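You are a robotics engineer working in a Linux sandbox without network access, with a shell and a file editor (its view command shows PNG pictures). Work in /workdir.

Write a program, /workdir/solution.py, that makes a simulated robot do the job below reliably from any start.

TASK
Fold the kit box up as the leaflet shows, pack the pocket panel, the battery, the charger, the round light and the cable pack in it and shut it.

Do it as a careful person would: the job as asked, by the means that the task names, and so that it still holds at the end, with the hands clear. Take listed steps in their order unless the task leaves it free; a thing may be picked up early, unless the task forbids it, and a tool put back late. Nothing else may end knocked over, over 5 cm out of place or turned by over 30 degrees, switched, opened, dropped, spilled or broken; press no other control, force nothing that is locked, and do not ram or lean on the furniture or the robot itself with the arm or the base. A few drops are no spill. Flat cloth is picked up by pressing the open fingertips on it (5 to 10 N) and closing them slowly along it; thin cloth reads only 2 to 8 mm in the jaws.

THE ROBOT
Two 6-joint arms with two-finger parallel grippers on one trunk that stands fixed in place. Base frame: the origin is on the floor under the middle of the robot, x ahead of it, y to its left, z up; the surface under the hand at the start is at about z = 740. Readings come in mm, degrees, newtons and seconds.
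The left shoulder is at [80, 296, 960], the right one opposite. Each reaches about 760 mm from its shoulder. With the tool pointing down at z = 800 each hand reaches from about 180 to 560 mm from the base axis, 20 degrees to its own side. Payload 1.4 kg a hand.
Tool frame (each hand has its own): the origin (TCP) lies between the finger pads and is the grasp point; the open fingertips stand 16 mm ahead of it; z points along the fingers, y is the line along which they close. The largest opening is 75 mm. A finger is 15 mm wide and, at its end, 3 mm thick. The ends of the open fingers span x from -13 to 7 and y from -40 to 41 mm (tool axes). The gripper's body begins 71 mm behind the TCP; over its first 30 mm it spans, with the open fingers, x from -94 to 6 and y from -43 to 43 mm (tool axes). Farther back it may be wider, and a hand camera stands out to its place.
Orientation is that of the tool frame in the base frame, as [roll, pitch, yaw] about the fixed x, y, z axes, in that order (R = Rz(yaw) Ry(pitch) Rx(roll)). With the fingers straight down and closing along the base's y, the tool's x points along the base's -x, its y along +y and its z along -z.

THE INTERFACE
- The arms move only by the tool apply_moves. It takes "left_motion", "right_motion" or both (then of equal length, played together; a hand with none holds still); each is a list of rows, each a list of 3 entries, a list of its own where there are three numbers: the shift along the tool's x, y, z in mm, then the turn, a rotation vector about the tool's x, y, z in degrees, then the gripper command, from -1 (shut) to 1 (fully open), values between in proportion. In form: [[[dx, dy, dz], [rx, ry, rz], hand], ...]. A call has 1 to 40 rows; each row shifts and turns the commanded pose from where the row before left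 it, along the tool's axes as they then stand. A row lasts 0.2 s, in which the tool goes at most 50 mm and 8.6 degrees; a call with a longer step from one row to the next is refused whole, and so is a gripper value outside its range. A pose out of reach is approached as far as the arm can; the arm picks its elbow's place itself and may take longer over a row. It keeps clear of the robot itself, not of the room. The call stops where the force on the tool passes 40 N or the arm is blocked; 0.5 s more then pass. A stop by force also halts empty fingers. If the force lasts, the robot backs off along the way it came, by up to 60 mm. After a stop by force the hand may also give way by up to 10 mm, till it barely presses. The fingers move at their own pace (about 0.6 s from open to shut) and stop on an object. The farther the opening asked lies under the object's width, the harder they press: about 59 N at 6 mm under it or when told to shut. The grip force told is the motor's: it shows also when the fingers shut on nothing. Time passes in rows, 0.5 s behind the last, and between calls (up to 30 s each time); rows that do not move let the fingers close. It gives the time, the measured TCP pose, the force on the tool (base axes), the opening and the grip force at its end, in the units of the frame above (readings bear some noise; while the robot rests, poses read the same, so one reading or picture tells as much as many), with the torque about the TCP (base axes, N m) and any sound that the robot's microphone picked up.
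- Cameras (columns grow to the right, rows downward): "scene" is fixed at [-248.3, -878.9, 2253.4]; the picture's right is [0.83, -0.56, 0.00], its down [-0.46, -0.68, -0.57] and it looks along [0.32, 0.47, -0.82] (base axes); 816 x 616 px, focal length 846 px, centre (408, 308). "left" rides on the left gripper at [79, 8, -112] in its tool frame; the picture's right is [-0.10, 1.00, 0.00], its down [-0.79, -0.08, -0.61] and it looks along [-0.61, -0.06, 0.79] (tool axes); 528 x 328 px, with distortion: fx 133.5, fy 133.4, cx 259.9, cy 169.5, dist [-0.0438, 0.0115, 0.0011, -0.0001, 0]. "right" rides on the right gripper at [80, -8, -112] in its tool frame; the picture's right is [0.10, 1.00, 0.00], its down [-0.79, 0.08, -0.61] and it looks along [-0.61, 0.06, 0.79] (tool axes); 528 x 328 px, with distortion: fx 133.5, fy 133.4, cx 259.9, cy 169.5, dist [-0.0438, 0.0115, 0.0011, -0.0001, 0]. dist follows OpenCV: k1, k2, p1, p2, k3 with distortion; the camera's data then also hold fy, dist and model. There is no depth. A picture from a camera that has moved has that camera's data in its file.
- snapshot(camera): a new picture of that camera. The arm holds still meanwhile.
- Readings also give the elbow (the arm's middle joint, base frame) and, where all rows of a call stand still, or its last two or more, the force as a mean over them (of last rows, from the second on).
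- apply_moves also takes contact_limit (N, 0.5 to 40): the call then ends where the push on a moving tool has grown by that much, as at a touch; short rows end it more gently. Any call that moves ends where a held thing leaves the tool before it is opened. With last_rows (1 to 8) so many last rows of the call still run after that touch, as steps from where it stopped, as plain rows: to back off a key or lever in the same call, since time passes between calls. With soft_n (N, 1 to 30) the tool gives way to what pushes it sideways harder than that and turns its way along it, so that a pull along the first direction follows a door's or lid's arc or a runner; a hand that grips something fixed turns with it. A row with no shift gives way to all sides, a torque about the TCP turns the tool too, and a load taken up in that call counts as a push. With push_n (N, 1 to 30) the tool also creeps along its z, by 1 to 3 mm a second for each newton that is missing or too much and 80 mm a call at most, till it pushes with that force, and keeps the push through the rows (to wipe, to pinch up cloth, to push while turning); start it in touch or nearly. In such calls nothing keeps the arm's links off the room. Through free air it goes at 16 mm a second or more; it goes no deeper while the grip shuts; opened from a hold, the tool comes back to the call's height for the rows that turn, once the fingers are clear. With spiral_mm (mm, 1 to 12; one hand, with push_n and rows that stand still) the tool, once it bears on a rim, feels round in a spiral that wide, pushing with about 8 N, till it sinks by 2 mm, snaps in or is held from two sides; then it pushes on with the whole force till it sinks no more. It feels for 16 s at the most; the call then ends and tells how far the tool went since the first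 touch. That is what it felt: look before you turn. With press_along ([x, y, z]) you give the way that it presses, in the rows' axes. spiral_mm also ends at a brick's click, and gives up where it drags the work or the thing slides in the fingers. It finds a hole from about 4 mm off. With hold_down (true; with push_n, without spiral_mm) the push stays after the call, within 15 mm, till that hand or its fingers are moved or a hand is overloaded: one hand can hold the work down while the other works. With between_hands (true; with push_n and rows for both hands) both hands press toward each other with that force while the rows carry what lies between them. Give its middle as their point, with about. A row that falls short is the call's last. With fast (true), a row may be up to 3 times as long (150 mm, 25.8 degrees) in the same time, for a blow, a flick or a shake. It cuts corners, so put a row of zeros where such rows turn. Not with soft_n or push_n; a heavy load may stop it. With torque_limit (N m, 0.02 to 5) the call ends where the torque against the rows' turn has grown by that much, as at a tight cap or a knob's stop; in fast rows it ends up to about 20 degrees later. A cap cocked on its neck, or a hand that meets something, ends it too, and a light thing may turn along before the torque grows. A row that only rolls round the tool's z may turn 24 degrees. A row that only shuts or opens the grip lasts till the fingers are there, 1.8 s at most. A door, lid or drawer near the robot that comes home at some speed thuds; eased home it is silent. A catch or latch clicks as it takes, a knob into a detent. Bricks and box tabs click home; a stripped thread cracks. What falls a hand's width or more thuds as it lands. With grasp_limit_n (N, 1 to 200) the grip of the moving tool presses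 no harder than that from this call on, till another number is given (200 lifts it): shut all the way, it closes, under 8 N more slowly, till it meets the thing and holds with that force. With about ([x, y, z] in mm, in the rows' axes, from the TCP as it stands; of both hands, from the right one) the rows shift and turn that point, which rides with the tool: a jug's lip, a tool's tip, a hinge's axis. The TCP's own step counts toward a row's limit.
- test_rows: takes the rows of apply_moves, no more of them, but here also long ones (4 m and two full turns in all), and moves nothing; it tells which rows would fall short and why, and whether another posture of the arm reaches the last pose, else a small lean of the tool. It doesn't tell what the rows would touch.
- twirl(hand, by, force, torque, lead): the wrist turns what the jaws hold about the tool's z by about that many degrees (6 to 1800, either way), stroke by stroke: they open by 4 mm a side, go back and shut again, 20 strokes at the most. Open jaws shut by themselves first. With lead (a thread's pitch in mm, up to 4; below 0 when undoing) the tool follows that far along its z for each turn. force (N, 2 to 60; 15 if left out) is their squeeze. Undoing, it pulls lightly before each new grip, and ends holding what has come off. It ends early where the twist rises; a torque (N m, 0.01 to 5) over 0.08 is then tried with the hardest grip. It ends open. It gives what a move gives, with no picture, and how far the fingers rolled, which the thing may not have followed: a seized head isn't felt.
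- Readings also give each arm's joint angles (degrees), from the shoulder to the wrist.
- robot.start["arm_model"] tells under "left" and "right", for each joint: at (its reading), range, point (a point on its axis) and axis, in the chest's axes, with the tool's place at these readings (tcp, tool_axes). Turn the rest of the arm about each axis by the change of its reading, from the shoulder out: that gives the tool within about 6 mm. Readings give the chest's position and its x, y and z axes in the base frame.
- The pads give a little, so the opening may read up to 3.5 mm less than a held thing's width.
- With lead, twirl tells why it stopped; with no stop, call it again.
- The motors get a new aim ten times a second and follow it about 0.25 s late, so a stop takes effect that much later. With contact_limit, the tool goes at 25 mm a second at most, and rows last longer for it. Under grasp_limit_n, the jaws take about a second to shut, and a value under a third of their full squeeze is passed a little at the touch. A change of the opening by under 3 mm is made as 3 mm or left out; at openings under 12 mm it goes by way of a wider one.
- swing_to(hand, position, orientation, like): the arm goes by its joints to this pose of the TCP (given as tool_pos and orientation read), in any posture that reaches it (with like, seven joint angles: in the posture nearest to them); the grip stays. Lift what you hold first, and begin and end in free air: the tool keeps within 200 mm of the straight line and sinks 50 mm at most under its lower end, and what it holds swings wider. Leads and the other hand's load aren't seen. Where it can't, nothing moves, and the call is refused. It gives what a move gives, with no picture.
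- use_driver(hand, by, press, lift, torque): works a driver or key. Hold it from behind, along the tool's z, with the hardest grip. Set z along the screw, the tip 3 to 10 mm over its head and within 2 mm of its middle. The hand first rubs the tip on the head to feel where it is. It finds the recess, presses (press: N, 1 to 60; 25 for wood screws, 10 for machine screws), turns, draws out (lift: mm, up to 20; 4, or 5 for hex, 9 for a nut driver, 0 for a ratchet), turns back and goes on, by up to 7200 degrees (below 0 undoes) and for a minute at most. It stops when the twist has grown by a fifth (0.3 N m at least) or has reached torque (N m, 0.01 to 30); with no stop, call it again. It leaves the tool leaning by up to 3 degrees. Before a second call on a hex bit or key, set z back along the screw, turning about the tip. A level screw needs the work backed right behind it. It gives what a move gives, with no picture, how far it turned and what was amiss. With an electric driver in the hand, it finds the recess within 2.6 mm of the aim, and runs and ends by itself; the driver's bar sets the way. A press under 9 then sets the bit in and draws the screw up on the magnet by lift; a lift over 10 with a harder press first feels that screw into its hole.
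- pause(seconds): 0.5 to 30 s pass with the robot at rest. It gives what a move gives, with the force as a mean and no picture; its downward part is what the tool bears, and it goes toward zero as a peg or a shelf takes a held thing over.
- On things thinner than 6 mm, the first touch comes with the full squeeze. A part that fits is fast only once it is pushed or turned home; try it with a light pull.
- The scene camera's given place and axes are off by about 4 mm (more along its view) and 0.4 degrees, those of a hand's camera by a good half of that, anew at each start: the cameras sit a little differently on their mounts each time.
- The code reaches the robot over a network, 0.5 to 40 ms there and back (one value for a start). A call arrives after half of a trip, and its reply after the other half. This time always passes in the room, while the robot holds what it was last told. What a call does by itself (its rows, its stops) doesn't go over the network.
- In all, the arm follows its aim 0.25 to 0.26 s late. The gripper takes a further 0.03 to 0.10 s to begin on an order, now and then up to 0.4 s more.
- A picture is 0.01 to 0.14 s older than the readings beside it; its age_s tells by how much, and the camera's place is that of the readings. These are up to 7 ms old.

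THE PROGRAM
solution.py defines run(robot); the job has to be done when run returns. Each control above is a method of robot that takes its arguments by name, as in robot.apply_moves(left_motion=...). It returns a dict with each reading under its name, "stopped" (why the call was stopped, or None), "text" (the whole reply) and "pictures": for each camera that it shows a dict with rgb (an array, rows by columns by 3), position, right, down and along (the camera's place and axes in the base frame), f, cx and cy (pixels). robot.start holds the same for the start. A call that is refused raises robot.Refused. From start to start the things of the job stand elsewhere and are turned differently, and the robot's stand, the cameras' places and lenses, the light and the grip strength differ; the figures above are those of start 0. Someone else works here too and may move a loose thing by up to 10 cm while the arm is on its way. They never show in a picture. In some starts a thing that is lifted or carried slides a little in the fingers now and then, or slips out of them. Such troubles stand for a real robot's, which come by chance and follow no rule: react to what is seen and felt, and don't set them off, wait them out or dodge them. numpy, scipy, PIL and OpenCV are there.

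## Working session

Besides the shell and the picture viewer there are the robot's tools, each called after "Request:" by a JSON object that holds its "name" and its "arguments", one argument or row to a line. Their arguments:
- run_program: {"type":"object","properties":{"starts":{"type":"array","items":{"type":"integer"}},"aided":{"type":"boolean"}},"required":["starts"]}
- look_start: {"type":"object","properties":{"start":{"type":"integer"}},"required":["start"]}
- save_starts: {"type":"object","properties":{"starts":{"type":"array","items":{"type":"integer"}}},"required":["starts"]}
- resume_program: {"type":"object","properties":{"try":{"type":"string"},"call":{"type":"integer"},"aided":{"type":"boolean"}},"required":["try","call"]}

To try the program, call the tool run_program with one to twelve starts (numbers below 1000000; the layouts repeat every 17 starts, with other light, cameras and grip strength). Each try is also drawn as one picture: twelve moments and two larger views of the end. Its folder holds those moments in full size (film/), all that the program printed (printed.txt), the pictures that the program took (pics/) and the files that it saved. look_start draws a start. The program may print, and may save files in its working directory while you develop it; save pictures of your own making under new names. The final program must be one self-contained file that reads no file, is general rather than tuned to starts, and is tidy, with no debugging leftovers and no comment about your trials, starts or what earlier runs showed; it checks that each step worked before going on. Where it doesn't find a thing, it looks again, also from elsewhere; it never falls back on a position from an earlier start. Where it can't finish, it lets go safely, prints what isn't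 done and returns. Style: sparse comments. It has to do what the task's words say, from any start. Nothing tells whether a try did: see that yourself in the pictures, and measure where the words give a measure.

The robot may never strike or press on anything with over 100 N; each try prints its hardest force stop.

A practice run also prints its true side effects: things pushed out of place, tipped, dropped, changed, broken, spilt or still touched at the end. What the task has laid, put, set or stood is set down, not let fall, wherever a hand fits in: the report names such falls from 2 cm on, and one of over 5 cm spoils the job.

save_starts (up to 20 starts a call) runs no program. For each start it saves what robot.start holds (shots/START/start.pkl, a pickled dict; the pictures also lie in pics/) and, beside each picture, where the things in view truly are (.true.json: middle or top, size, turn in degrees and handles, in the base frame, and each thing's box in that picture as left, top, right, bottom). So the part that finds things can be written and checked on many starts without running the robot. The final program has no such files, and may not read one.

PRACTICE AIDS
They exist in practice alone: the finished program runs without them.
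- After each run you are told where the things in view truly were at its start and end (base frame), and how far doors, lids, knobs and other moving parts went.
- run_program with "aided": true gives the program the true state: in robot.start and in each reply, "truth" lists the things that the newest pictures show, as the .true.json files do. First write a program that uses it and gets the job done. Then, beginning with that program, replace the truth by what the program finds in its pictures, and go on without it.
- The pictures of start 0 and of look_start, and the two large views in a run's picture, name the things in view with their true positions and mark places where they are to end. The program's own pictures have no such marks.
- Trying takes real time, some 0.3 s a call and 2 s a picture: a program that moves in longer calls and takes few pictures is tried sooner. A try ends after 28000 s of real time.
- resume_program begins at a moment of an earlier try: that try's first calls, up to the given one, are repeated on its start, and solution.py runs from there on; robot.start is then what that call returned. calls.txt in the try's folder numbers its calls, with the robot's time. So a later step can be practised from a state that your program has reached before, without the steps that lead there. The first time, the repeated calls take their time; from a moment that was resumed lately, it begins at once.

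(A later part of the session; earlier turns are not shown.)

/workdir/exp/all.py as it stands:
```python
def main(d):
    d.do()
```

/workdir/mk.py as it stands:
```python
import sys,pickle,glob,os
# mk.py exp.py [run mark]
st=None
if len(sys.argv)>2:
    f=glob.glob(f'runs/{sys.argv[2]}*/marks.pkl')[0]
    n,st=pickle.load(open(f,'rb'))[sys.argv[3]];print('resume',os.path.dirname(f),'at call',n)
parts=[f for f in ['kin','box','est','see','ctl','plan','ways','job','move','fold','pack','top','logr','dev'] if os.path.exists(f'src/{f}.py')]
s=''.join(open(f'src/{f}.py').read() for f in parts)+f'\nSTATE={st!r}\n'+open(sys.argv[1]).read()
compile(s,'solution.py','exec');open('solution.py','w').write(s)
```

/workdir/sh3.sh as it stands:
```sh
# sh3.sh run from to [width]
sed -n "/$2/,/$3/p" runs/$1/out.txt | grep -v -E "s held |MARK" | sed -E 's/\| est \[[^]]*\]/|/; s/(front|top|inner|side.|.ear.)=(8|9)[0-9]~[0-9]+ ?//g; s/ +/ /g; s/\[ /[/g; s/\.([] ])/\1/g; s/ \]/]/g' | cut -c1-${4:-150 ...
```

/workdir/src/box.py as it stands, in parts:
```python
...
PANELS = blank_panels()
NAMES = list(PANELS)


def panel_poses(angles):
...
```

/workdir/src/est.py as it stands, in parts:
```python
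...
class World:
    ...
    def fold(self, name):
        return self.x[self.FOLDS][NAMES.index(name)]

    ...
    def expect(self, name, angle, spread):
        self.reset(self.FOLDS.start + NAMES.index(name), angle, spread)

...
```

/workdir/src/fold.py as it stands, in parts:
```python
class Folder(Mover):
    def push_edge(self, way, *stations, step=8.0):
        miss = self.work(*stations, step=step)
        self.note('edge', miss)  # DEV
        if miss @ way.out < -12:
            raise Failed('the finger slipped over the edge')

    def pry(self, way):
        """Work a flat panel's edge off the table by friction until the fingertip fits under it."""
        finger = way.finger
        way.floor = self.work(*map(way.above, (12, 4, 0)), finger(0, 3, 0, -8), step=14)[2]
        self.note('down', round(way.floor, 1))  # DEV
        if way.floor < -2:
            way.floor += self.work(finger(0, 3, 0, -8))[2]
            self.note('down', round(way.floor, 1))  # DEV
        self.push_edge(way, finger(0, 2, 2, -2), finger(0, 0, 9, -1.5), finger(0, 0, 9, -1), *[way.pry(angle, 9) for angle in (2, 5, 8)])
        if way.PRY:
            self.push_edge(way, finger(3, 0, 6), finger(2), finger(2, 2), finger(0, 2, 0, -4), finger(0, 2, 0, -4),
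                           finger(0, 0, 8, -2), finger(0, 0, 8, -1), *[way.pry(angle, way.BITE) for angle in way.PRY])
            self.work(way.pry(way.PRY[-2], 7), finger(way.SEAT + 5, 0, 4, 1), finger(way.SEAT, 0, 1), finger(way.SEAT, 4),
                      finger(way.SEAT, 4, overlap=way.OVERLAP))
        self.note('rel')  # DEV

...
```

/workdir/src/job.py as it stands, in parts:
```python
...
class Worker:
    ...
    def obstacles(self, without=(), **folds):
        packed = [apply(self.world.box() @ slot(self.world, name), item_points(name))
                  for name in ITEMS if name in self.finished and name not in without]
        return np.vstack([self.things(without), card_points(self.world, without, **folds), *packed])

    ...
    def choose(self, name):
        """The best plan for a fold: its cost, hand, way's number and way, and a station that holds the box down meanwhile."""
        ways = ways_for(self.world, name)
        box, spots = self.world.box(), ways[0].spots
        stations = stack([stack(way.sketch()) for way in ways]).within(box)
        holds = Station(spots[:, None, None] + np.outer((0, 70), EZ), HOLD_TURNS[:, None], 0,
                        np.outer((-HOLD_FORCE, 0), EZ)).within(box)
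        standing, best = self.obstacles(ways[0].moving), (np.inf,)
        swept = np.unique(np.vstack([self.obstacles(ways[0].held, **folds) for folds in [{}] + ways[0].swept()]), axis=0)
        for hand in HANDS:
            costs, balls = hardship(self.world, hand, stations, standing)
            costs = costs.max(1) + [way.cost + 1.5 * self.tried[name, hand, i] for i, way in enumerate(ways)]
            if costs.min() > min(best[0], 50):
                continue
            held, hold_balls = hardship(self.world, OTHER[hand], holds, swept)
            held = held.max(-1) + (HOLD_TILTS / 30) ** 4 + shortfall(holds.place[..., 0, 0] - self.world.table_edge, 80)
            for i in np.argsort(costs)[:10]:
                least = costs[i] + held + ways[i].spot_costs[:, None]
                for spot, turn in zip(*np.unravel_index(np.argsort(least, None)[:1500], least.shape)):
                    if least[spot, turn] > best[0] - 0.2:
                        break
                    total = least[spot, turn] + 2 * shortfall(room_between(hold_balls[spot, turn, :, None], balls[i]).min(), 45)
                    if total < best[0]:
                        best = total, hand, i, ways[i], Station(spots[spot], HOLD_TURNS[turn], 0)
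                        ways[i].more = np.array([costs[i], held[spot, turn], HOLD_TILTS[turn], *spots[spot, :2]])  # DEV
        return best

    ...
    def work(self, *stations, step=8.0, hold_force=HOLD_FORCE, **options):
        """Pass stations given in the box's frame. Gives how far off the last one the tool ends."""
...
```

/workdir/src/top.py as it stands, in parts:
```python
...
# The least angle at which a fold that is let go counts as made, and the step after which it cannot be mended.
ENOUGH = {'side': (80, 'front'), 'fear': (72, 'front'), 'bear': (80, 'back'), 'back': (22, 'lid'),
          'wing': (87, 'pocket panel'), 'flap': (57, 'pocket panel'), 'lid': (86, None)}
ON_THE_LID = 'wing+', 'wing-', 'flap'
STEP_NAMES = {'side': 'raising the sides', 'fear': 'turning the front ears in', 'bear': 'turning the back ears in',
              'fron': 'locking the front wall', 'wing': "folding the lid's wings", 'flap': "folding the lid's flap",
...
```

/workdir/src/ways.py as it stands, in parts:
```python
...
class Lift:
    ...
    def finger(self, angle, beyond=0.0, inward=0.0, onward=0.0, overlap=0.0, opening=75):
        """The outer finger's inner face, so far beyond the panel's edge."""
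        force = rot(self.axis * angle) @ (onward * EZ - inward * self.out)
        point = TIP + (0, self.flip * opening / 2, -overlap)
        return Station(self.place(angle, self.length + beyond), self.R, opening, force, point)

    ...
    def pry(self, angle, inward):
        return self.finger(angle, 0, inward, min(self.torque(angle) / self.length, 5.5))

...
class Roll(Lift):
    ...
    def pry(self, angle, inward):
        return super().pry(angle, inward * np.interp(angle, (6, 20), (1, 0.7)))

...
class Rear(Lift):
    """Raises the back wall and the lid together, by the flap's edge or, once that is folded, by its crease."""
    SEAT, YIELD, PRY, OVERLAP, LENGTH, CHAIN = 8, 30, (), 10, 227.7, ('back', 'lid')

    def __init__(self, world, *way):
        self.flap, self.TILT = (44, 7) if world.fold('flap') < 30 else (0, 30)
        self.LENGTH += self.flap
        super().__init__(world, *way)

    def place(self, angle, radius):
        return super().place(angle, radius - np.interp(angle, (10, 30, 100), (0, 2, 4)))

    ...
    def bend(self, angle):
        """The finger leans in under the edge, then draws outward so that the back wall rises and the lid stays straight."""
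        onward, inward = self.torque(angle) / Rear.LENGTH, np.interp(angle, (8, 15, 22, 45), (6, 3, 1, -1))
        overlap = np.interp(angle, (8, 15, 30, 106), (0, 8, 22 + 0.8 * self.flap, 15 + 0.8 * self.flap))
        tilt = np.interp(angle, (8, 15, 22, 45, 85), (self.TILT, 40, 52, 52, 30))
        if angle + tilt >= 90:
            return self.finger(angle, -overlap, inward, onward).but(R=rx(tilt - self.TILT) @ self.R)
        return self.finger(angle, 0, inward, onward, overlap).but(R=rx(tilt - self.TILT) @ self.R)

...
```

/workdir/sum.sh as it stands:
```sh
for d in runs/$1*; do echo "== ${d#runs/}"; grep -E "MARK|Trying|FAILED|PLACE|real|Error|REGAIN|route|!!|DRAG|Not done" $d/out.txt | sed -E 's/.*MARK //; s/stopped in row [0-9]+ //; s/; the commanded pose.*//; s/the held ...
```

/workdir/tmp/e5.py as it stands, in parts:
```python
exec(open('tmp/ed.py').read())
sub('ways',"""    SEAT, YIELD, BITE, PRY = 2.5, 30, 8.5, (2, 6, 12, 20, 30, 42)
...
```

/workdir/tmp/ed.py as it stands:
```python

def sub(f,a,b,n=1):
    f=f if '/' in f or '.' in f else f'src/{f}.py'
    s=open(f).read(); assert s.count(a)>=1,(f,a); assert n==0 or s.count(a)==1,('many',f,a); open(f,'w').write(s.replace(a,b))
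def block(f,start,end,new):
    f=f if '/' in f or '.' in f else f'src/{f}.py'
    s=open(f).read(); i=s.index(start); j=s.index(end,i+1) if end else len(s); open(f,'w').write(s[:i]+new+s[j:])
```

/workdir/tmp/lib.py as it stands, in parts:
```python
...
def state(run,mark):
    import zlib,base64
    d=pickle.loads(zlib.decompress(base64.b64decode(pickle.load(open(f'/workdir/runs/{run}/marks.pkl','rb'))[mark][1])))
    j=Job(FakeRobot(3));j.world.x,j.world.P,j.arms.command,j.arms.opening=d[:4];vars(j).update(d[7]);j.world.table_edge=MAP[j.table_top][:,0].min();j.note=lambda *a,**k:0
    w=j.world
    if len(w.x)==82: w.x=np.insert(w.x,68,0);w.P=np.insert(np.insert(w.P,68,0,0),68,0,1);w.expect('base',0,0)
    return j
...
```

```bash
cd /workdir; cat > tmp/e6.py <<'E'
exec(open('tmp/ed.py').read())
sub('ways',"""    SEAT, YIELD, PRY, OVERLAP, LENGTH, CHAIN = 8, 30, (), 10, 227.7, ('back', 'lid')
""","""    SEAT, YIELD, BITE, PRY = 2.2, 30, 8.5, (2, 6, 12, 20, 30, 42)
    OVERLAP, LENGTH, CHAIN = 9, 227.7, ('back', 'lid')
""")
sub('ways',"np.interp(angle, (8, 15, 22, 45), (6, 3, 1, -1))","np.interp(angle, (5, 15, 45), (2, 1, -1))")
sub('ways',"np.interp(angle, (8, 15, 30, 106), (0, 8, 22 + 0.8 * self.flap, 15 + 0.8 * self.flap))","np.interp(angle, (5, 30, 106), (self.OVERLAP, 22 + 0.8 * self.flap, 15 + 0.8 * self.flap))")
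sub('ways',"np.interp(angle, (8, 15, 22, 45, 85), (self.TILT, 40, 52, 52, 30))","np.interp(angle, (5, 20, 45, 85), (self.TILT, 50, 50, 30))")
block('fold',"""        if way.PRY:""","""        self.note('rel')""",'''        self.push_edge(way, finger(3, 0, 6), finger(2), finger(2, 2), finger(0, 2, 0, -4), finger(0, 2, 0, -4),
                       finger(0, 0, 8, -2), finger(0, 0, 8, -1), *[way.pry(angle, way.BITE) for angle in way.PRY])
        self.work(way.pry(way.PRY[-2], 7), finger(way.SEAT + 5, 0, 4, 1), finger(way.SEAT, 0, 1), finger(way.SEAT, 4),
                  finger(way.SEAT, 4, overlap=way.OVERLAP))
''')
sub('job',"""        standing, best = self.obstacles(ways[0].moving), (np.inf,)
        swept = np.unique(np.vstack([self.obstacles(ways[0].held, **folds) for folds in [{}] + ways[0].swept()]), axis=0)
""","""        pressed = dict(base=self.world.fold('back'), lid=0) if name in ON_THE_LID else {}
        standing, best = self.obstacles(ways[0].moving, **pressed), (np.inf,)
        swept = np.unique(np.vstack([self.obstacles(ways[0].held, **pressed, **folds) for folds in [{}] + ways[0].swept()]), axis=0)
""")
sub('top',"\nON_THE_LID = 'wing+', 'wing-', 'flap'","")
sub('box',"NAMES = list(PANELS)\n","NAMES = list(PANELS)\nON_THE_LID = 'wing+', 'wing-', 'flap'\n")
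sub('top',"'back': (22, 'lid')","'back': (30, 'lid')")
E
python3 tmp/e6.py; cat > tmp/t8.py <<'E'
exec(open('/workdir/tmp/lib.py').read())
j=state('068_start75','untip');j.items={}
for b,l in((38,10),(33,5),(30,4),(26,2),(22,0)):
    j.world.expect('back',b,1);j.world.expect('lid',l,1);p=j.choose('lid');print(b,l,round(p[0],1),p[1],p[3].tag,p[3].more)
E
python3 tmp/t8.py; python3 mk.py exp/all.py
```

```text
38 10 1.0 right 0 flip -1 lean 0 [ 0.  1. 30.  0. 89.]
33 5 1.0 right 0 flip -1 lean 0 [ 0.  1. 30.  0. 89.]
30 4 2.5 right 30 flip -1 lean -15 [ 1.5  1.  30.  30.  89. ]
26 2 4.1 right 30 flip -1 lean -15 [ 3.1  1.  30.  30.  89. ]
22 0 34.2 right 30 flip -1 lean -15 [33.2  1.  30.  30.  89. ]
```

Request:
{"name": "run_program", "arguments": {
  "starts": [85,78,108,82],
  "aided": true
}}

```text
start 85: the program ran to its end; ended at 808 s after 251 calls; force stops 0; side effects: none; picture: runs/069_start85/film.png
truly, at the start (base frame, mm): kit box middle [368.0, 102.0, 741.0], turned 153.0 degrees; pocket panel middle [482.0, -249.0, 748.0], turned -173.0 degrees; kit box inside top [367.0, 101.0, 743.0], turned 153.0 degrees; battery middle [308.0, -423.0, 749.0], turned 58.0 degrees; charger middle [416.0, 481.0, 749.0], turned -90.0 degrees; round light middle [271.0, 492.0, 749.0], turned -163.0 degrees; cable pack middle [471.0, 375.0, 749.0], turned 19.0 degrees; kit box right front ear middle [308.0, 265.0, 741.0], turned to -0.0 degrees (shut 90.0, open 0.0); kit box inner wall middle [449.0, 260.0, 741.0], turned to -0.0 degrees (shut 90.0, open 0.0); kit box wall top middle [436.0, 234.0, 741.0], turned to -0.0 degrees (shut 90.0, open 0.0); kit box front wall middle [422.0, 207.0, 741.0], turned to -0.0 degrees (shut 90.0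, open 0.0); kit box right side middle [254.0, 161.0, 741.0], turned to 0.0 degrees (shut 90.0, open 0.0); kit box lid flap middle [212.0, -200.0, 741.0], turned to 0.0 degrees (shut 90.0, open 0.0); kit box left front ear middle [536.0, 148.0, 741.0], turned to -0.0 degrees (shut 90.0, open 0.0); kit box left lid wing middle [365.0, -160.0, 741.0], turned to 0.0 degrees (shut 90.0, open 0.0); kit box left side middle [482.0, 43.0, 741.0], turned to 0.0 degrees (shut 90.0, open 0.0)
truly, at the end (base frame, mm): kit box middle [335.0, 4.0, 741.0], turned 172.0 degrees; pocket panel middle [482.0, -249.0, 748.0], turned -173.0 degrees; kit box inside top [334.0, 2.0, 743.0], turned 172.0 degrees; battery middle [308.0, -423.0, 749.0], turned 58.0 degrees; charger middle [416.0, 481.0, 749.0], turned -90.0 degrees; round light middle [271.0, 492.0, 749.0], turned -163.0 degrees; cable pack middle [471.0, 375.0, 749.0], turned 19.0 degrees; kit box wall top middle [348.0, 91.0, 795.0], turned to 87.9 degrees (shut 90.0, open 0.0); kit box front wall middle [348.0, 94.0, 768.0], turned to 89.5 degrees (shut 90.0, open 0.0); kit box inner wall middle [347.0, 87.0, 769.0], turned to 91.3 degrees (shut 90.0, open 0.0); kit box lid middle [301.0, -225.0, 742.0], turned to -0.1 degrees (shut 90.0, open 0.0); kit box back wall middle [317.0, -113.0, 742.0], turned to 0.1 degrees (shut 90.0, open 0.0); kit box left back ear middle [394.0, -92.0, 769.0], turned to 94.5 degrees (shut 90.0, open 0.0); kit box right back ear middle [250.0, -71.0, 768.0], turned to 94.1 degrees (shut 90.0, open 0.0); kit box left lid wing middle [417.0, -246.0, 742.0], turned to 0.8 degrees (shut 90.0, open 0.0); kit box right lid wing middle [184.0, -211.0, 742.0], turned to -0.5 degrees (shut 90.0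, open 0.0)
truly, parts that move: kit box right front ear turns from 90 (shut) to 0 (open) degrees: -0 at the start, -35.4 to 149.4 on the way, 89.6 at the end; kit box inner wall turns from 90 (shut) to 0 (open) degrees: -0 at the start, -0 to 110.6 on the way, 91.3 at the end; kit box wall top turns from 90 (shut) to 0 (open) degrees: -0 at the start, -0.2 to 98 on the way, 87.9 at the end; kit box front wall turns from 90 (shut) to 0 (open) degrees: -0 at the start, -0.4 to 90.5 on the way, 89.5 at the end; kit box right side turns from 90 (shut) to 0 (open) degrees: 0 at the start, 0 to 148.6 on the way, 89.1 at the end; kit box lid flap turns from 90 (shut) to 0 (open) degrees: 0 at the start, -0.8 to 0.8 on the way, 0.7 at the end; kit box left front ear turns from 90 (shut) to 0 (open) degrees: -0 at the start, -12.8 to 149.8 on the way, 89.6 at the end; kit box left lid wing turns from 90 (shut) to 0 (open) degrees: 0 at the start, 0 to 1.2 on the way, 0.8 at the end

start 78: the program ran to its end; ended at 1053 s after 349 calls; force stops 1, the hardest at 40 N; side effects: none; picture: runs/069_start78/film.png
truly, at the start (base frame, mm): kit box middle [369.0, -11.0, 741.0], turned -167.0 degrees; pocket panel middle [444.0, -465.0, 748.0], turned 156.0 degrees; kit box inside top [369.0, -13.0, 743.0], turned -167.0 degrees; battery middle [269.0, -525.0, 749.0], turned 149.0 degrees; charger middle [210.0, 394.0, 749.0], turned 18.0 degrees; round light middle [394.0, 300.0, 749.0], turned -176.0 degrees; cable pack middle [274.0, 253.0, 749.0], turned -124.0 degrees; kit box inner wall middle [328.0, 161.0, 741.0], turned to -0.0 degrees (shut 90.0, open 0.0); kit box wall top middle [335.0, 133.0, 741.0], turned to -0.0 degrees (shut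 90.0, open 0.0); kit box front wall middle [342.0, 104.0, 741.0], turned to -0.0 degrees (shut 90.0, open 0.0); kit box left front ear middle [466.0, 132.0, 741.0], turned to -0.0 degrees (shut 90.0, open 0.0); kit box right front ear middle [217.0, 73.0, 741.0], turned to -0.0 degrees (shut 90.0, open 0.0); kit box left side middle [494.0, 18.0, 741.0], turned to 0.0 degrees (shut 90.0, open 0.0); kit box right lid wing middle [309.0, -267.0, 741.0], turned to 0.0 degrees (shut 90.0, open 0.0); kit box lid flap middle [448.0, -342.0, 741.0], turned to 0.0 degrees (shut 90.0, open 0.0); kit box right side middle [244.0, -41.0, 741.0], turned to 0.0 degrees (shut 90.0, open 0.0)
truly, at the end (base frame, mm): kit box middle [328.0, 115.0, 741.0], turned -165.0 degrees; pocket panel middle [444.0, -465.0, 748.0], turned 156.0 degrees; kit box inside top [328.0, 113.0, 743.0], turned -165.0 degrees; battery middle [269.0, -525.0, 749.0], turned 149.0 degrees; charger middle [210.0, 394.0, 749.0], turned 18.0 degrees; round light middle [394.0, 300.0, 749.0], turned -176.0 degrees; cable pack middle [274.0, 253.0, 749.0], turned -124.0 degrees; kit box lid flap middle [392.0, -118.0, 936.0], turned to 16.8 degrees (shut 90.0, open 0.0); kit box left side middle [426.0, 142.0, 768.0], turned to 89.5 degrees (shut 90.0, open 0.0); kit box wall top middle [304.0, 200.0, 795.0], turned to 88.2 degrees (shut 90.0, open 0.0); kit box inner wall middle [305.0, 196.0, 769.0], turned to 91.0 degrees (shut 90.0, open 0.0); kit box front wall middle [304.0, 203.0, 768.0], turned to 89.5 degrees (shut 90.0, open 0.0); kit box left back ear middle [421.0, 50.0, 768.0], turned to 92.6 degrees (shut 90.0, open 0.0); kit box right side middle [230.0, 88.0, 768.0], turned to 90.0 degrees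 (shut 90.0, open 0.0); kit box lid middle [377.0, -62.0, 846.0], turned to 13.7 degrees (shut 90.0, open 0.0); kit box back wall middle [358.0, 7.0, 759.0], turned to 40.2 degrees (shut 90.0, open 0.0)
truly, parts that move: kit box inner wall turns from 90 (shut) to 0 (open) degrees: -0 at the start, -0 to 111 on the way, 91 at the end; kit box wall top turns from 90 (shut) to 0 (open) degrees: -0 at the start, -0.2 to 98 on the way, 88.2 at the end; kit box front wall turns from 90 (shut) to 0 (open) degrees: -0 at the start, -0.6 to 90.5 on the way, 89.5 at the end; kit box left front ear turns from 90 (shut) to 0 (open) degrees: -0 at the start, -29.2 to 149.9 on the way, 89.6 at the end; kit box right front ear turns from 90 (shut) to 0 (open) degrees: -0 at the start, -27.9 to 149.4 on the way, 89.6 at the end; kit box left side turns from 90 (shut) to 0 (open) degrees: 0 at the start, 0 to 147.3 on the way, 89.5 at the end; kit box right lid wing turns from 90 (shut) to 0 (open) degrees: 0 at the start, -7.4 to 7.6 on the way, 4.4 at the end; kit box lid flap turns from 90 (shut) to 0 (open) degrees: 0 at the start, -0.1 to 39.6 on the way, 16.8 at the end

start 108: the program ran to its end; ended at 895 s after 278 calls; force stops 0; side effects: none; picture: runs/069_start108/film.png
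truly, at the start (base frame, mm): kit box middle [327.0, -120.0, 741.0], turned -2.0 degrees; pocket panel middle [537.0, -484.0, 748.0], turned -35.0 degrees; kit box inside top [327.0, -119.0, 743.0], turned -2.0 degrees; battery middle [361.0, -492.0, 749.0], turned -75.0 degrees; charger middle [435.0, 366.0, 749.0], turned 145.0 degrees; round light middle [265.0, 299.0, 749.0], turned -45.0 degrees; cable pack middle [332.0, 369.0, 749.0], turned -83.0 degrees; kit box inner wall middle [322.0, -298.0, 741.0], turned to -0.0 degrees (shut 90.0, open 0.0); kit box wall top middle [323.0, -268.0, 741.0], turned to -0.0 degrees (shut 90.0, open 0.0); kit box front wall middle [324.0, -238.0, 741.0], turned to -0.0 degrees (shut 90.0, open 0.0); kit box left front ear middle [196.0, -234.0, 741.0], turned to -0.0 degrees (shut 90.0, open 0.0); kit box lid flap middle [336.0, 219.0, 741.0], turned to 0.0 degrees (shut 90.0, open 0.0); kit box right front ear middle [452.0, -241.0, 741.0], turned to -0.0 degrees (shut 90.0, open 0.0); kit box left side middle [199.0, -117.0, 741.0], turned to 0.0 degrees (shut 90.0, open 0.0); kit box lid middle [333.0, 111.0, 741.0], turned to 0.0 degrees (shut 90.0, open 0.0)
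truly, at the end (base frame, mm): kit box middle [335.0, -106.0, 741.0], turned 9.0 degrees; pocket panel middle [537.0, -484.0, 748.0], turned -35.0 degrees; kit box inside top [335.0, -105.0, 743.0], turned 9.0 degrees; battery middle [361.0, -492.0, 749.0], turned -75.0 degrees; charger middle [435.0, 366.0, 749.0], turned 145.0 degrees; round light middle [265.0, 299.0, 749.0], turned -45.0 degrees; cable pack middle [332.0, 369.0, 749.0], turned -83.0 degrees; kit box wall top middle [349.0, -194.0, 795.0], turned to 89.9 degrees (shut 90.0, open 0.0); kit box inner wall middle [348.0, -190.0, 768.0], turned to 89.3 degrees (shut 90.0, open 0.0); kit box front wall middle [349.0, -197.0, 768.0], turned to 89.5 degrees (shut 90.0, open 0.0); kit box left side middle [235.0, -122.0, 768.0], turned to 89.2 degrees (shut 90.0, open 0.0); kit box lid flap middle [284.0, 229.0, 745.0], turned to 9.2 degrees (shut 90.0, open 0.0); kit box lid middle [301.0, 122.0, 742.0], turned to -0.0 degrees (shut 90.0, open 0.0); kit box right lid wing middle [417.0, 143.0, 742.0], turned to 0.4 degrees (shut 90.0, open 0.0); kit box right side middle [436.0, -91.0, 768.0], turned to 89.7 degrees (shut 90.0, open 0.0); kit box left back ear middle [251.0, -32.0, 768.0], turned to 94.5 degrees (shut 90.0, open 0.0)
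truly, parts that move: kit box inner wall turns from 90 (shut) to 0 (open) degrees: -0 at the start, -0 to 109.3 on the way, 89.3 at the end; kit box wall top turns from 90 (shut) to 0 (open) degrees: -0 at the start, -0 to 97.9 on the way, 89.9 at the end; kit box front wall turns from 90 (shut) to 0 (open) degrees: -0 at the start, -0 to 90.5 on the way, 89.5 at the end; kit box left front ear turns from 90 (shut) to 0 (open) degrees: -0 at the start, -28.8 to 149.4 on the way, 89.6 at the end; kit box lid flap turns from 90 (shut) to 0 (open) degrees: 0 at the start, -0.6 to 9.2 on the way, 9.2 at the end; kit box right front ear turns from 90 (shut) to 0 (open) degrees: -0 at the start, -30.9 to 149.8 on the way, 89.6 at the end; kit box left side turns from 90 (shut) to 0 (open) degrees: 0 at the start, 0 to 147.2 on the way, 89.2 at the end; kit box lid turns from 90 (shut) to 0 (open) degrees: 0 at the start, -0.7 to 5.5 on the way, -0 at the end

start 82: the program ran to its end; ended at 1014 s after 384 calls; force stops 0; side effects: none; picture: runs/069_start82/film.png
truly, at the start (base frame, mm): kit box middle [443.0, 36.0, 741.0], turned 146.0 degrees; pocket panel middle [530.0, -412.0, 748.0], turned 94.0 degrees; kit box inside top [442.0, 34.0, 743.0], turned 146.0 degrees; battery middle [319.0, -409.0, 749.0], turned -70.0 degrees; charger middle [325.0, 328.0, 749.0], turned -120.0 degrees; round light middle [556.0, 411.0, 749.0], turned -175.0 degrees; cable pack middle [603.0, 285.0, 749.0], turned 142.0 degrees; kit box right side middle [337.0, 108.0, 741.0], turned to 0.0 degrees (shut 90.0, open 0.0); kit box right front ear middle [404.0, 205.0, 741.0], turned to -0.0 degrees (shut 90.0, open 0.0); kit box lid flap middle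 [251.0, -244.0, 741.0], turned to 0.0 degrees (shut 90.0, open 0.0); kit box right back ear middle [271.0, 11.0, 741.0], turned to 0.0 degrees (shut 90.0, open 0.0); kit box left lid wing middle [408.0, -224.0, 741.0], turned to 0.0 degrees (shut 90.0, open 0.0); kit box front wall middle [510.0, 133.0, 741.0], turned to -0.0 degrees (shut 90.0, open 0.0); kit box back wall middle [376.0, -62.0, 741.0], turned to -0.0 degrees (shut 90.0, open 0.0); kit box wall top middle [527.0, 158.0, 741.0], turned to -0.0 degrees (shut 90.0, open 0.0); kit box inner wall middle [544.0, 182.0, 741.0], turned to -0.0 degrees (shut 90.0, open 0.0)
truly, at the end (base frame, mm): kit box middle [380.0, 46.0, 741.0], turned -169.0 degrees; kit box inside top [380.0, 44.0, 743.0], turned -169.0 degrees; kit box wall top middle [364.0, 133.0, 795.0], turned to 86.7 degrees (shut 90.0, open 0.0); kit box front wall middle [363.0, 136.0, 768.0], turned to 89.5 degrees (shut 90.0, open 0.0); kit box inner wall middle [365.0, 129.0, 769.0], turned to 92.5 degrees (shut 90.0, open 0.0); kit box lid flap middle [365.0, 125.0, 771.0], turned to 87.0 degrees (shut 90.0, open 0.0); kit box right back ear middle [325.0, -54.0, 768.0], turned to 89.5 degrees (shut 90.0, open 0.0); kit box lid middle [381.0, 39.0, 794.0], turned to 92.8 degrees (shut 90.0, open 0.0); kit box back wall middle [397.0, -45.0, 768.0], turned to 87.7 degrees (shut 90.0, open 0.0); kit box right lid wing middle [287.0, 25.0, 773.0], turned to 94.9 degrees (shut 90.0, open 0.0); kit box right side middle [280.0, 28.0, 768.0], turned to 90.1 degrees (shut 90.0, open 0.0); kit box left side middle [480.0, 65.0, 768.0], turned to 89.3 degrees (shut 90.0, open 0.0)
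truly, parts that move: kit box right side turns from 90 (shut) to 0 (open) degrees: 0 at the start, 0 to 149.2 on the way, 90.1 at the end; kit box right front ear turns from 90 (shut) to 0 (open) degrees: -0 at the start, -37.7 to 149.6 on the way, 89.6 at the end; kit box lid flap turns from 90 (shut) to 0 (open) degrees: 0 at the start, 0 to 114.8 on the way, 87 at the end; kit box right back ear turns from 90 (shut) to 0 (open) degrees: 0 at the start, -37.6 to 159.3 on the way, 89.5 at the end; kit box left lid wing turns from 90 (shut) to 0 (open) degrees: 0 at the start, 0 to 164.9 on the way, 93.9 at the end; kit box front wall turns from 90 (shut) to 0 (open) degrees: -0 at the start, -2.5 to 90.5 on the way, 89.5 at the end; kit box back wall turns from 90 (shut) to 0 (open) degrees: -0 at the start, -0.9 to 90.6 on the way, 87.7 at the end; kit box wall top turns from 90 (shut) to 0 (open) degrees: -0 at the start, -0 to 98 on the way, 86.7 at the end
```

```bash
cd /workdir; sh sum.sh 069 1100; for r in runs/069*; do sh sh3.sh ${r#runs/} "PLAN back" "TOUCH" 100 | grep -E "PLAN|edge|rel|100"; done
```

```text
== 069_start108
cal 20;untip 29;TRY the finger slipped over the edge.;side- 62;PLACE 3 [ 404 -130 -156];side+ 91;fear+ 102;fear- 113;bear+ 124;PLACE 3 [ 376 -150 -164];bear- 144;!! 159 (right hand): LOST;front 166;PLACE 8 [ 334 -110 -172];TRY the finger slipped over the edge.;TRY the finger slipped over the edge.;TRY the finger slipped over the edge.;TRY the finger slipped over the edge.;TRY the finger slipped over the edge.;TRY the finger slipped over the edge.;TRY the finger slipped over the edge.;TRY the finger slipped over the edge.;FAILED a step keeps failing ['do'];real 1452 cpu 477;

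== 069_start78
cal 20;untip 29;side+ 49;side- 69;fear+ 80;fear- 91;fear- 102;bear+ 113;bear- 124;!! 139 (left hand): LOST;front 146;!! 153 (left hand): the force on the tool passed its limit at 40 N (the readings are from after the stop);TRY a hand was held up.;PLACE 6 [418 10 -8];TRY the finger slipped over the edge.;TRY the finger slipped over the edge.;back 209;tip 218;wing+ 237;PLACE 6 [404 70 -8];REGAIN [0, 0] [38, 0] [444 53 -15] [];TRY the box has moved.;REGAIN [87, 56, 0] [167, 266, 306] [427 -13 -15] [('base', 1), ('back', 28), ('lid', 8)];tip 255;PLACE 5 [404 70 -8];route 112.3 [ 76 -18 -8] [50 50 50];TRY the finger slipped over the edge.;route 51.8 [56 -6 -6] [6 0 0];REGAIN [0, 23, 0] [232, 196, 184] [282 107 23] [('base', 28), ('lid', 19), ('wing-', 46)];TRY the finger slipped over the edge.;route 11.5 [53 44 -0] [0 0 0];REGAIN [272, 163, 195] [289, 191, 234] [283 107 22] [('wing-', -10)];PLACE 2 [306 110 24];route 93.9 [ 80 -13 -10] [50 50 50];REGAIN [0, 0] [0, 12] [316 117 19] [];TRY the box has moved.;route 68.9 [ 89 -4 -12] [0 0 0];tip 315;tip 324;TRY the finger slipped over the edg

== 069_start82
cal 20;side+ 40;TRY the finger slipped over the edge.;side- 73;fear- 84;bear- 95;PLACE 0 [390 30 -8];fear+ 115;bear+ 126;front 147;TRY the finger slipped over the edge.;back 175;REGAIN [43, 0, 0] [0, 114, 0] [389 29 -5] [('base', 4)];tip 184;tip 193;REGAIN [0, 53] [0, 118] [390 26 -5] [('base', 11), ('wing+', 106)];wing+ 212;PLACE 5 [376 70 8];PLACE 4 [376 90 8];route 65.6 [ 47 2 -14] [32 50 50];REGAIN [0, 0] [0, 16] [383 80 8] [];wing- 249;back 261;tip 270;route 12.5 [71 25 -1] [50 41 50];REGAIN [103, 0] [160, 108] [373 81 10] [];REGAIN [94, 102] [198, 154] [372 82 10] [('base', 18), ('back', 32)];flap 288;route 28.3 [63 26 -6] [ 0 50 0];REGAIN [0, 0] [0, 86]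 [365 121 11] [];TRY the box has moved.;REGAIN [152, 0, 0] [211, 235, 187] [378 49 11] [('base', 1)];pocket panel 310;battery 323;charger 336;round light 349;cable pack 362;lid 384;real 1683 cpu 446;

== 069_start85
cal 20;side+ 40;side- 60;fear+ 71;fear- 82;PLACE 3 [376 130 -16];bear- 102;PLACE 0 [320 10 -8];bear+ 122;front 147;TRY the finger slipped over the edge.;TRY the finger slipped over the edge.;TRY the finger slipped over the edge.;TRY the finger slipped over the edge.;TRY the finger slipped over the edge.;TRY the finger slipped over the edge.;TRY the finger slipped over the edge.;TRY the finger slipped over the edge.;FAILED a step keeps failing ['do'];real 1319 cpu 387;

PLAN back left [0 -91.5] flip 1 lean 0 cost 7.9 [0 7.4 42 -30 30]
498s edge [-5.8 20.5 2.7] #181 b339,-110,-172 F [0.1 -0.2 -1] w75
Trying again, as the finger slipped over the edge.
PLAN back left [0 -91.5] flip 1 lean 0 cost 9.4 [1.5 7.4 42 -30 30]
545s edge [-1.8 -0.2 2.7] #193 b338,-109,-172 l=6 F [-0.1 -4.9 -1.5] w75
553s edge [-5.6 16.9 0.8] #194 b338,-109,-172 F [1.5 -0.9 -1.5] w75
Trying again, as the finger slipped over the edge.
PLAN back left [-30 -91.5] flip 1 lean 0 cost 9.8 [0 7.4 42 -30 30]
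601s edge [-3.7 -0.4 -0.9] #206 b338,-108,-172 l=5 F [0.3 -6.8 -1.2] w75
609s edge [-4.7 16 -1.4] #207 b338,-108,-172 F [1.9 -1.1 -0.8] w75
Trying again, as the finger slipped over the edge.
PLAN back left [0 -91.5] flip 1 lean 0 cost 10.9 [3 7.4 42 -30 30]
656s edge [-0.9 -0.3 0.3] #219 b337,-107,-172 l=5 F [0.3 -5.7 -1.5] w75
665s edge [-5.3 17.9 -2.4] #220 b337,-107,-172 F [1.8 -1.4 -1.6] w75
Trying again, as the finger slipped over the edge.
PLAN back left [-30 -91.5] flip 1 lean 0 cost 11.3 [1.5 7.4 42 -30 30]
712s edge [-1.2 0.1 -0.2] #232 b337,-107,-172 l=5 F [0.1 -5.8 -0.7] w75
721s edge [-5.7 16.6 -2.1] #233 b337,-107,-172 F [0.9 -1.3 -1.1] w75
Trying again, as the finger slipped over the edge.
PLAN back left [30 -91.5] flip 1 lean 12 cost 12.3 [3 7.4 42 -30 30]
767s edge [-4.3 -0.6 -1.4] #245 b337,-107,-171 l=5 F [0.3 -4.9 -1.5] w75
776s edge [-7.6 14.3 -2.6] #246 b337,-107,-171 F [-0.3 -0.2 -0.9] w75
Trying again, as the finger slipped over the edge.
PLAN back left [0 -91.5] flip 1 lean 0 cost 12.4 [4.5 7.4 42 -30 30]
823s edge [-2.8 -0.1 -1.3] #258 b336,-107,-171 l=5 lf=3 F [0.5 -6.8 -0.8] w75
832s edge [-5.7 17.1 -1.5] #259 b336,-107,-171 F [2 -1.2 -1.2] w75
Trying again, as the finger slipped over the edge.
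PLAN back left [0 -91.5] flip 1 lean 12 cost 12.6 [3 4.6 42 60 -30]
880s edge [-3.5 -0.1 -1.9] #271 b336,-107,-171 BW=3 l=5 lf=6 F [-0.2 -7.5 -1.2] w75
889s edge [-7.7 14.2 -3.8] #272 b336,-107,-171 BW=0 F [1 -0.1 -0.3] w75
Trying again, as the finger slipped over the edge.
PLAN back right [-30 -91.5] flip -1 lean 24 cost 7.4 [6 0.1 15 0 30]
373s edge [-4.9 -0.2 0.5] #152 b369,-11,12 l=5 F [0.1 -5.3 -0.5] w75
PLAN back right [30 -91.5] flip -1 lean 0 cost 5.6 [0.1 3.8 42 -30 0]
468s edge [1 -0.5 -1.2] #174 b418,6,-8 BW=3 l=6 F [-0.4 -6.3 -0.1] w75
477s edge [3.8 15.9 0.3] #175 b418,6,-8 BW=0 F [-4 -1.6 -0.7] w75
Trying again, as the finger slipped over the edge.
PLAN back right [30 -91.5] flip -1 lean 0 cost 7.2 [1.7 3.8 42 -30 0]
524s edge [1.3 -0.6 -0.6] #187 b420,4,-8 BW=3 l=6 F [-2 -5.2 0.7] w75
532s edge [3.6 14.5 -0.7] #188 b420,4,-8 BW=0 F [-3.6 -0.9 -0.3] w75
Trying again, as the finger slipped over the edge.
PLAN back right [-30 -91.5] flip -1 lean 0 cost 7.6 [0 4.5 30 30 30]
578s edge [1.6 -0.1 0.2] #200 b420,3,-8 l=6 F [-1.6 -6 -0.2] w75
587s edge [2.9 11 0.9] #201 b420,3,-8 F [-1 -1 -1.7] w75
593s rel #202 b420,3,-8 l=4 F [0.4 -0.5 0.5] w75
601s edge [-0.8 -1.1 -0.2] #203 b420,3,-8 l=29 lf=1 F [-0.1 -1.1 -2.6] w75
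606s 100 [0.4 4.8 4.1] #204 b420,3,-8 BW=84 F [3.3 1.4 1.3] w75
PLAN back right [-30 -91.5] flip -1 lean 12 cost 8.0 [3 1 30 60 30]
1035s edge [2 2.3 3.5] #343 b328,115,15 l=12 F [1.5 0.1 -0.5] w75
1039s 100 [1.5 5.3 5.4] #344 b328,115,15 BW=88 l=25 F [-2.3 -2.3 -1.1] w75
PLAN back right [30 -91.5] flip -1 lean 0 cost 6.0 [0 4.6 30 -30 60]
404s edge [0.4 -0.6 -1.5] #153 b392,27,-9 l=5 F [1.2 -6.6 0.1] w75
413s edge [1.3 15.5 -3.5] #154 b392,27,-9 ls=89 F [-0.9 -0.9 -1.7] w75
Trying again, as the finger slipped over the edge.
PLAN back right [30 -91.5] flip -1 lean 0 cost 7.5 [1.5 4.6 30 -30 60]
459s edge [2.1 -0.3 -1.1] #166 b393,27,-9 l=7 F [0.7 -6.7 -0.1] w75
468s edge [2.3 10.7 -1.1] #167 b393,27,-9 l=36 lf=3 F [3.4 -0.9 1.3] w75
474s rel #168 b393,27,-9 l=4 lf=1 F [-0.6 -0.8 0.9] w75
482s edge [-0.2 1.8 0.5] #169 b393,27,-9 l=34 F [-2.5 -1 -1.2] w75
486s 100 [2.3 6.2 3.5] #170 b393,27,-9 l=36 F [-0.9 -3.1 -1] w75
PLAN back right [-30 -91.5] flip -1 lean 12 cost 8.1 [3 1.2 30 60 30]
738s edge [0.8 3.3 3.1] #255 b374,83,10 l=14 F [3.3 -1 -0.5] w75
743s 100 [0 4.4 1.7] #256 b374,83,10 l=29 F [-2 -3 -0.8] w75
PLAN back right [30 -91.5] flip -1 lean 0 cost 8.5 [0 7 30 -30 60]
414s edge [1.1 0.8 0.1] #153 b325,8,-8 l=5 F [-0.8 -5 0.3] w75
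423s edge [2.6 16 -1.8] #154 b325,8,-8 F [-0.8 -0.8 -0.8] w75
Trying again, as the finger slipped over the edge.
PLAN back right [30 -91.5] flip -1 lean 0 cost 10.0 [1.5 7 30 -30 60]
469s edge [2.1 -0.3 0.4] #166 b326,8,-8 l=6 F [2.1 -8.1 -2.1] w75
478s edge [3.1 15.8 -1.7] #167 b326,8,-8 F [1.9 -0.1 0.2] w75
Trying again, as the finger slipped over the edge.
PLAN back right [30 -91.5] flip -1 lean 0 cost 10.9 [3 6.5 30 -30 60]
522s edge [1.8 -0.1 -1.5] #179 b329,7,-8 l=5 F [0.9 -4.9 -1.1] w75
531s edge [2.5 15.6 -1.5] #180 b329,7,-8 F [0.6 -0.3 -1.6] w75
Trying again, as the finger slipped over the edge.
PLAN back right [0 -91.5] flip -1 lean 0 cost 10.5 [3.1 4.5 30 30 30]
576s edge [1.6 -0 -0.2] #192 b332,6,-8 l=5 F [-0.3 -6.7 -1.7] w75
585s edge [2.1 15.4 -1] #193 b332,6,-8 F [-0.3 -0.6 -1.4] w75
Trying again, as the finger slipped over the edge.
PLAN back right [30 -91.5] flip -1 lean 0 cost 12.1 [4.5 6.1 30 -30 60]
631s edge [2.2 0.1 -0.5] #205 b331,5,-8 l=5 F [2 -7.6 -1.3] w75
640s edge [3.6 15.1 -1.6] #206 b331,5,-8 F [-1.2 -1.2 -0.5] w75
Trying again, as the finger slipped over the edge.
PLAN back right [0 -91.5] flip -1 lean 0 cost 10.3 [2.9 4.5 30 30 30]
686s edge [2.1 0.1 -0.4] #218 b334,4,-8 l=5 F [1.9 -7.3 0.3] w75
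695s edge [3.1 14.7 -1] #219 b334,4,-8 F [-0.1 -0.1 0.2] w75
Trying again, as the finger slipped over the edge.
PLAN back right [0 -91.5] flip -1 lean 0 cost 12.1 [4.6 4.5 30 30 30]
739s edge [2.6 0 0.6] #231 b334,4,-8 l=5 F [-2 -4.2 0.5] w75
747s edge [3 14.7 -1.3] #232 b334,4,-8 F [-1.2 0.2 -0.8] w75
Trying again, as the finger slipped over the edge.
PLAN back right [30 -91.5] flip -1 lean 12 cost 12.4 [4.1 6.5 30 60 30]
793s edge [-4.5 -0.2 -0.1] #244 b334,4,-8 l=5 F [-0.3 -4.7 -0.4] w75
802s edge [1 14.4 -1.2] #245 b335,4,-8 F [0.3 -1.2 -1.3] w75
Trying again, as the finger slipped over the edge.
```

```bash
cd /workdir && wc -l src/* tmp/src_064/* && ls runs | tail -8 && diff -rq src tmp/src_064
```

```text
    30 src/base0.py
    95 src/box.py
   167 src/ctl.py
    54 src/dev.py
   287 src/est.py
   155 src/fold.py
     6 src/head.txt
   189 src/job.py
   141 src/kin.py
    34 src/logr.py
   147 src/move.py
   157 src/pack.py
   164 src/plan.py
   179 src/see.py
   113 src/top.py
   286 src/ways.py
    30 tmp/src_064/base0.py
    96 tmp/src_064/box.py
   167 tmp/src_064/ctl.py
    53 tmp/src_064/dev.py
   281 tmp/src_064/est.py
   155 tmp/src_064/fold.py
     6 tmp/src_064/head.txt
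   188 tmp/src_064/job.py
   145 tmp/src_064/kin.py
    33 tmp/src_064/logr.py
   134 tmp/src_064/move.py
   157 tmp/src_064/pack.py
   164 tmp/src_064/plan.py
   179 tmp/src_064/see.py
   106 tmp/src_064/top.py
   276 tmp/src_064/ways.py
  4374 total
065_start75
066_start75
067_start75
068_start75
069_start108
069_start78
069_start82
069_start85
Files src/box.py and tmp/src_064/box.py differ
Files src/dev.py and tmp/src_064/dev.py differ
Files src/est.py and tmp/src_064/est.py differ
Files src/fold.py and tmp/src_064/fold.py differ
Files src/job.py and tmp/src_064/job.py differ
Files src/kin.py and tmp/src_064/kin.py differ
Files src/logr.py and tmp/src_064/logr.py differ
Files src/move.py and tmp/src_064/move.py differ
Files src/plan.py and tmp/src_064/plan.py differ
Files src/top.py and tmp/src_064/top.py differ
Files src/ways.py and tmp/src_064/ways.py differ
```

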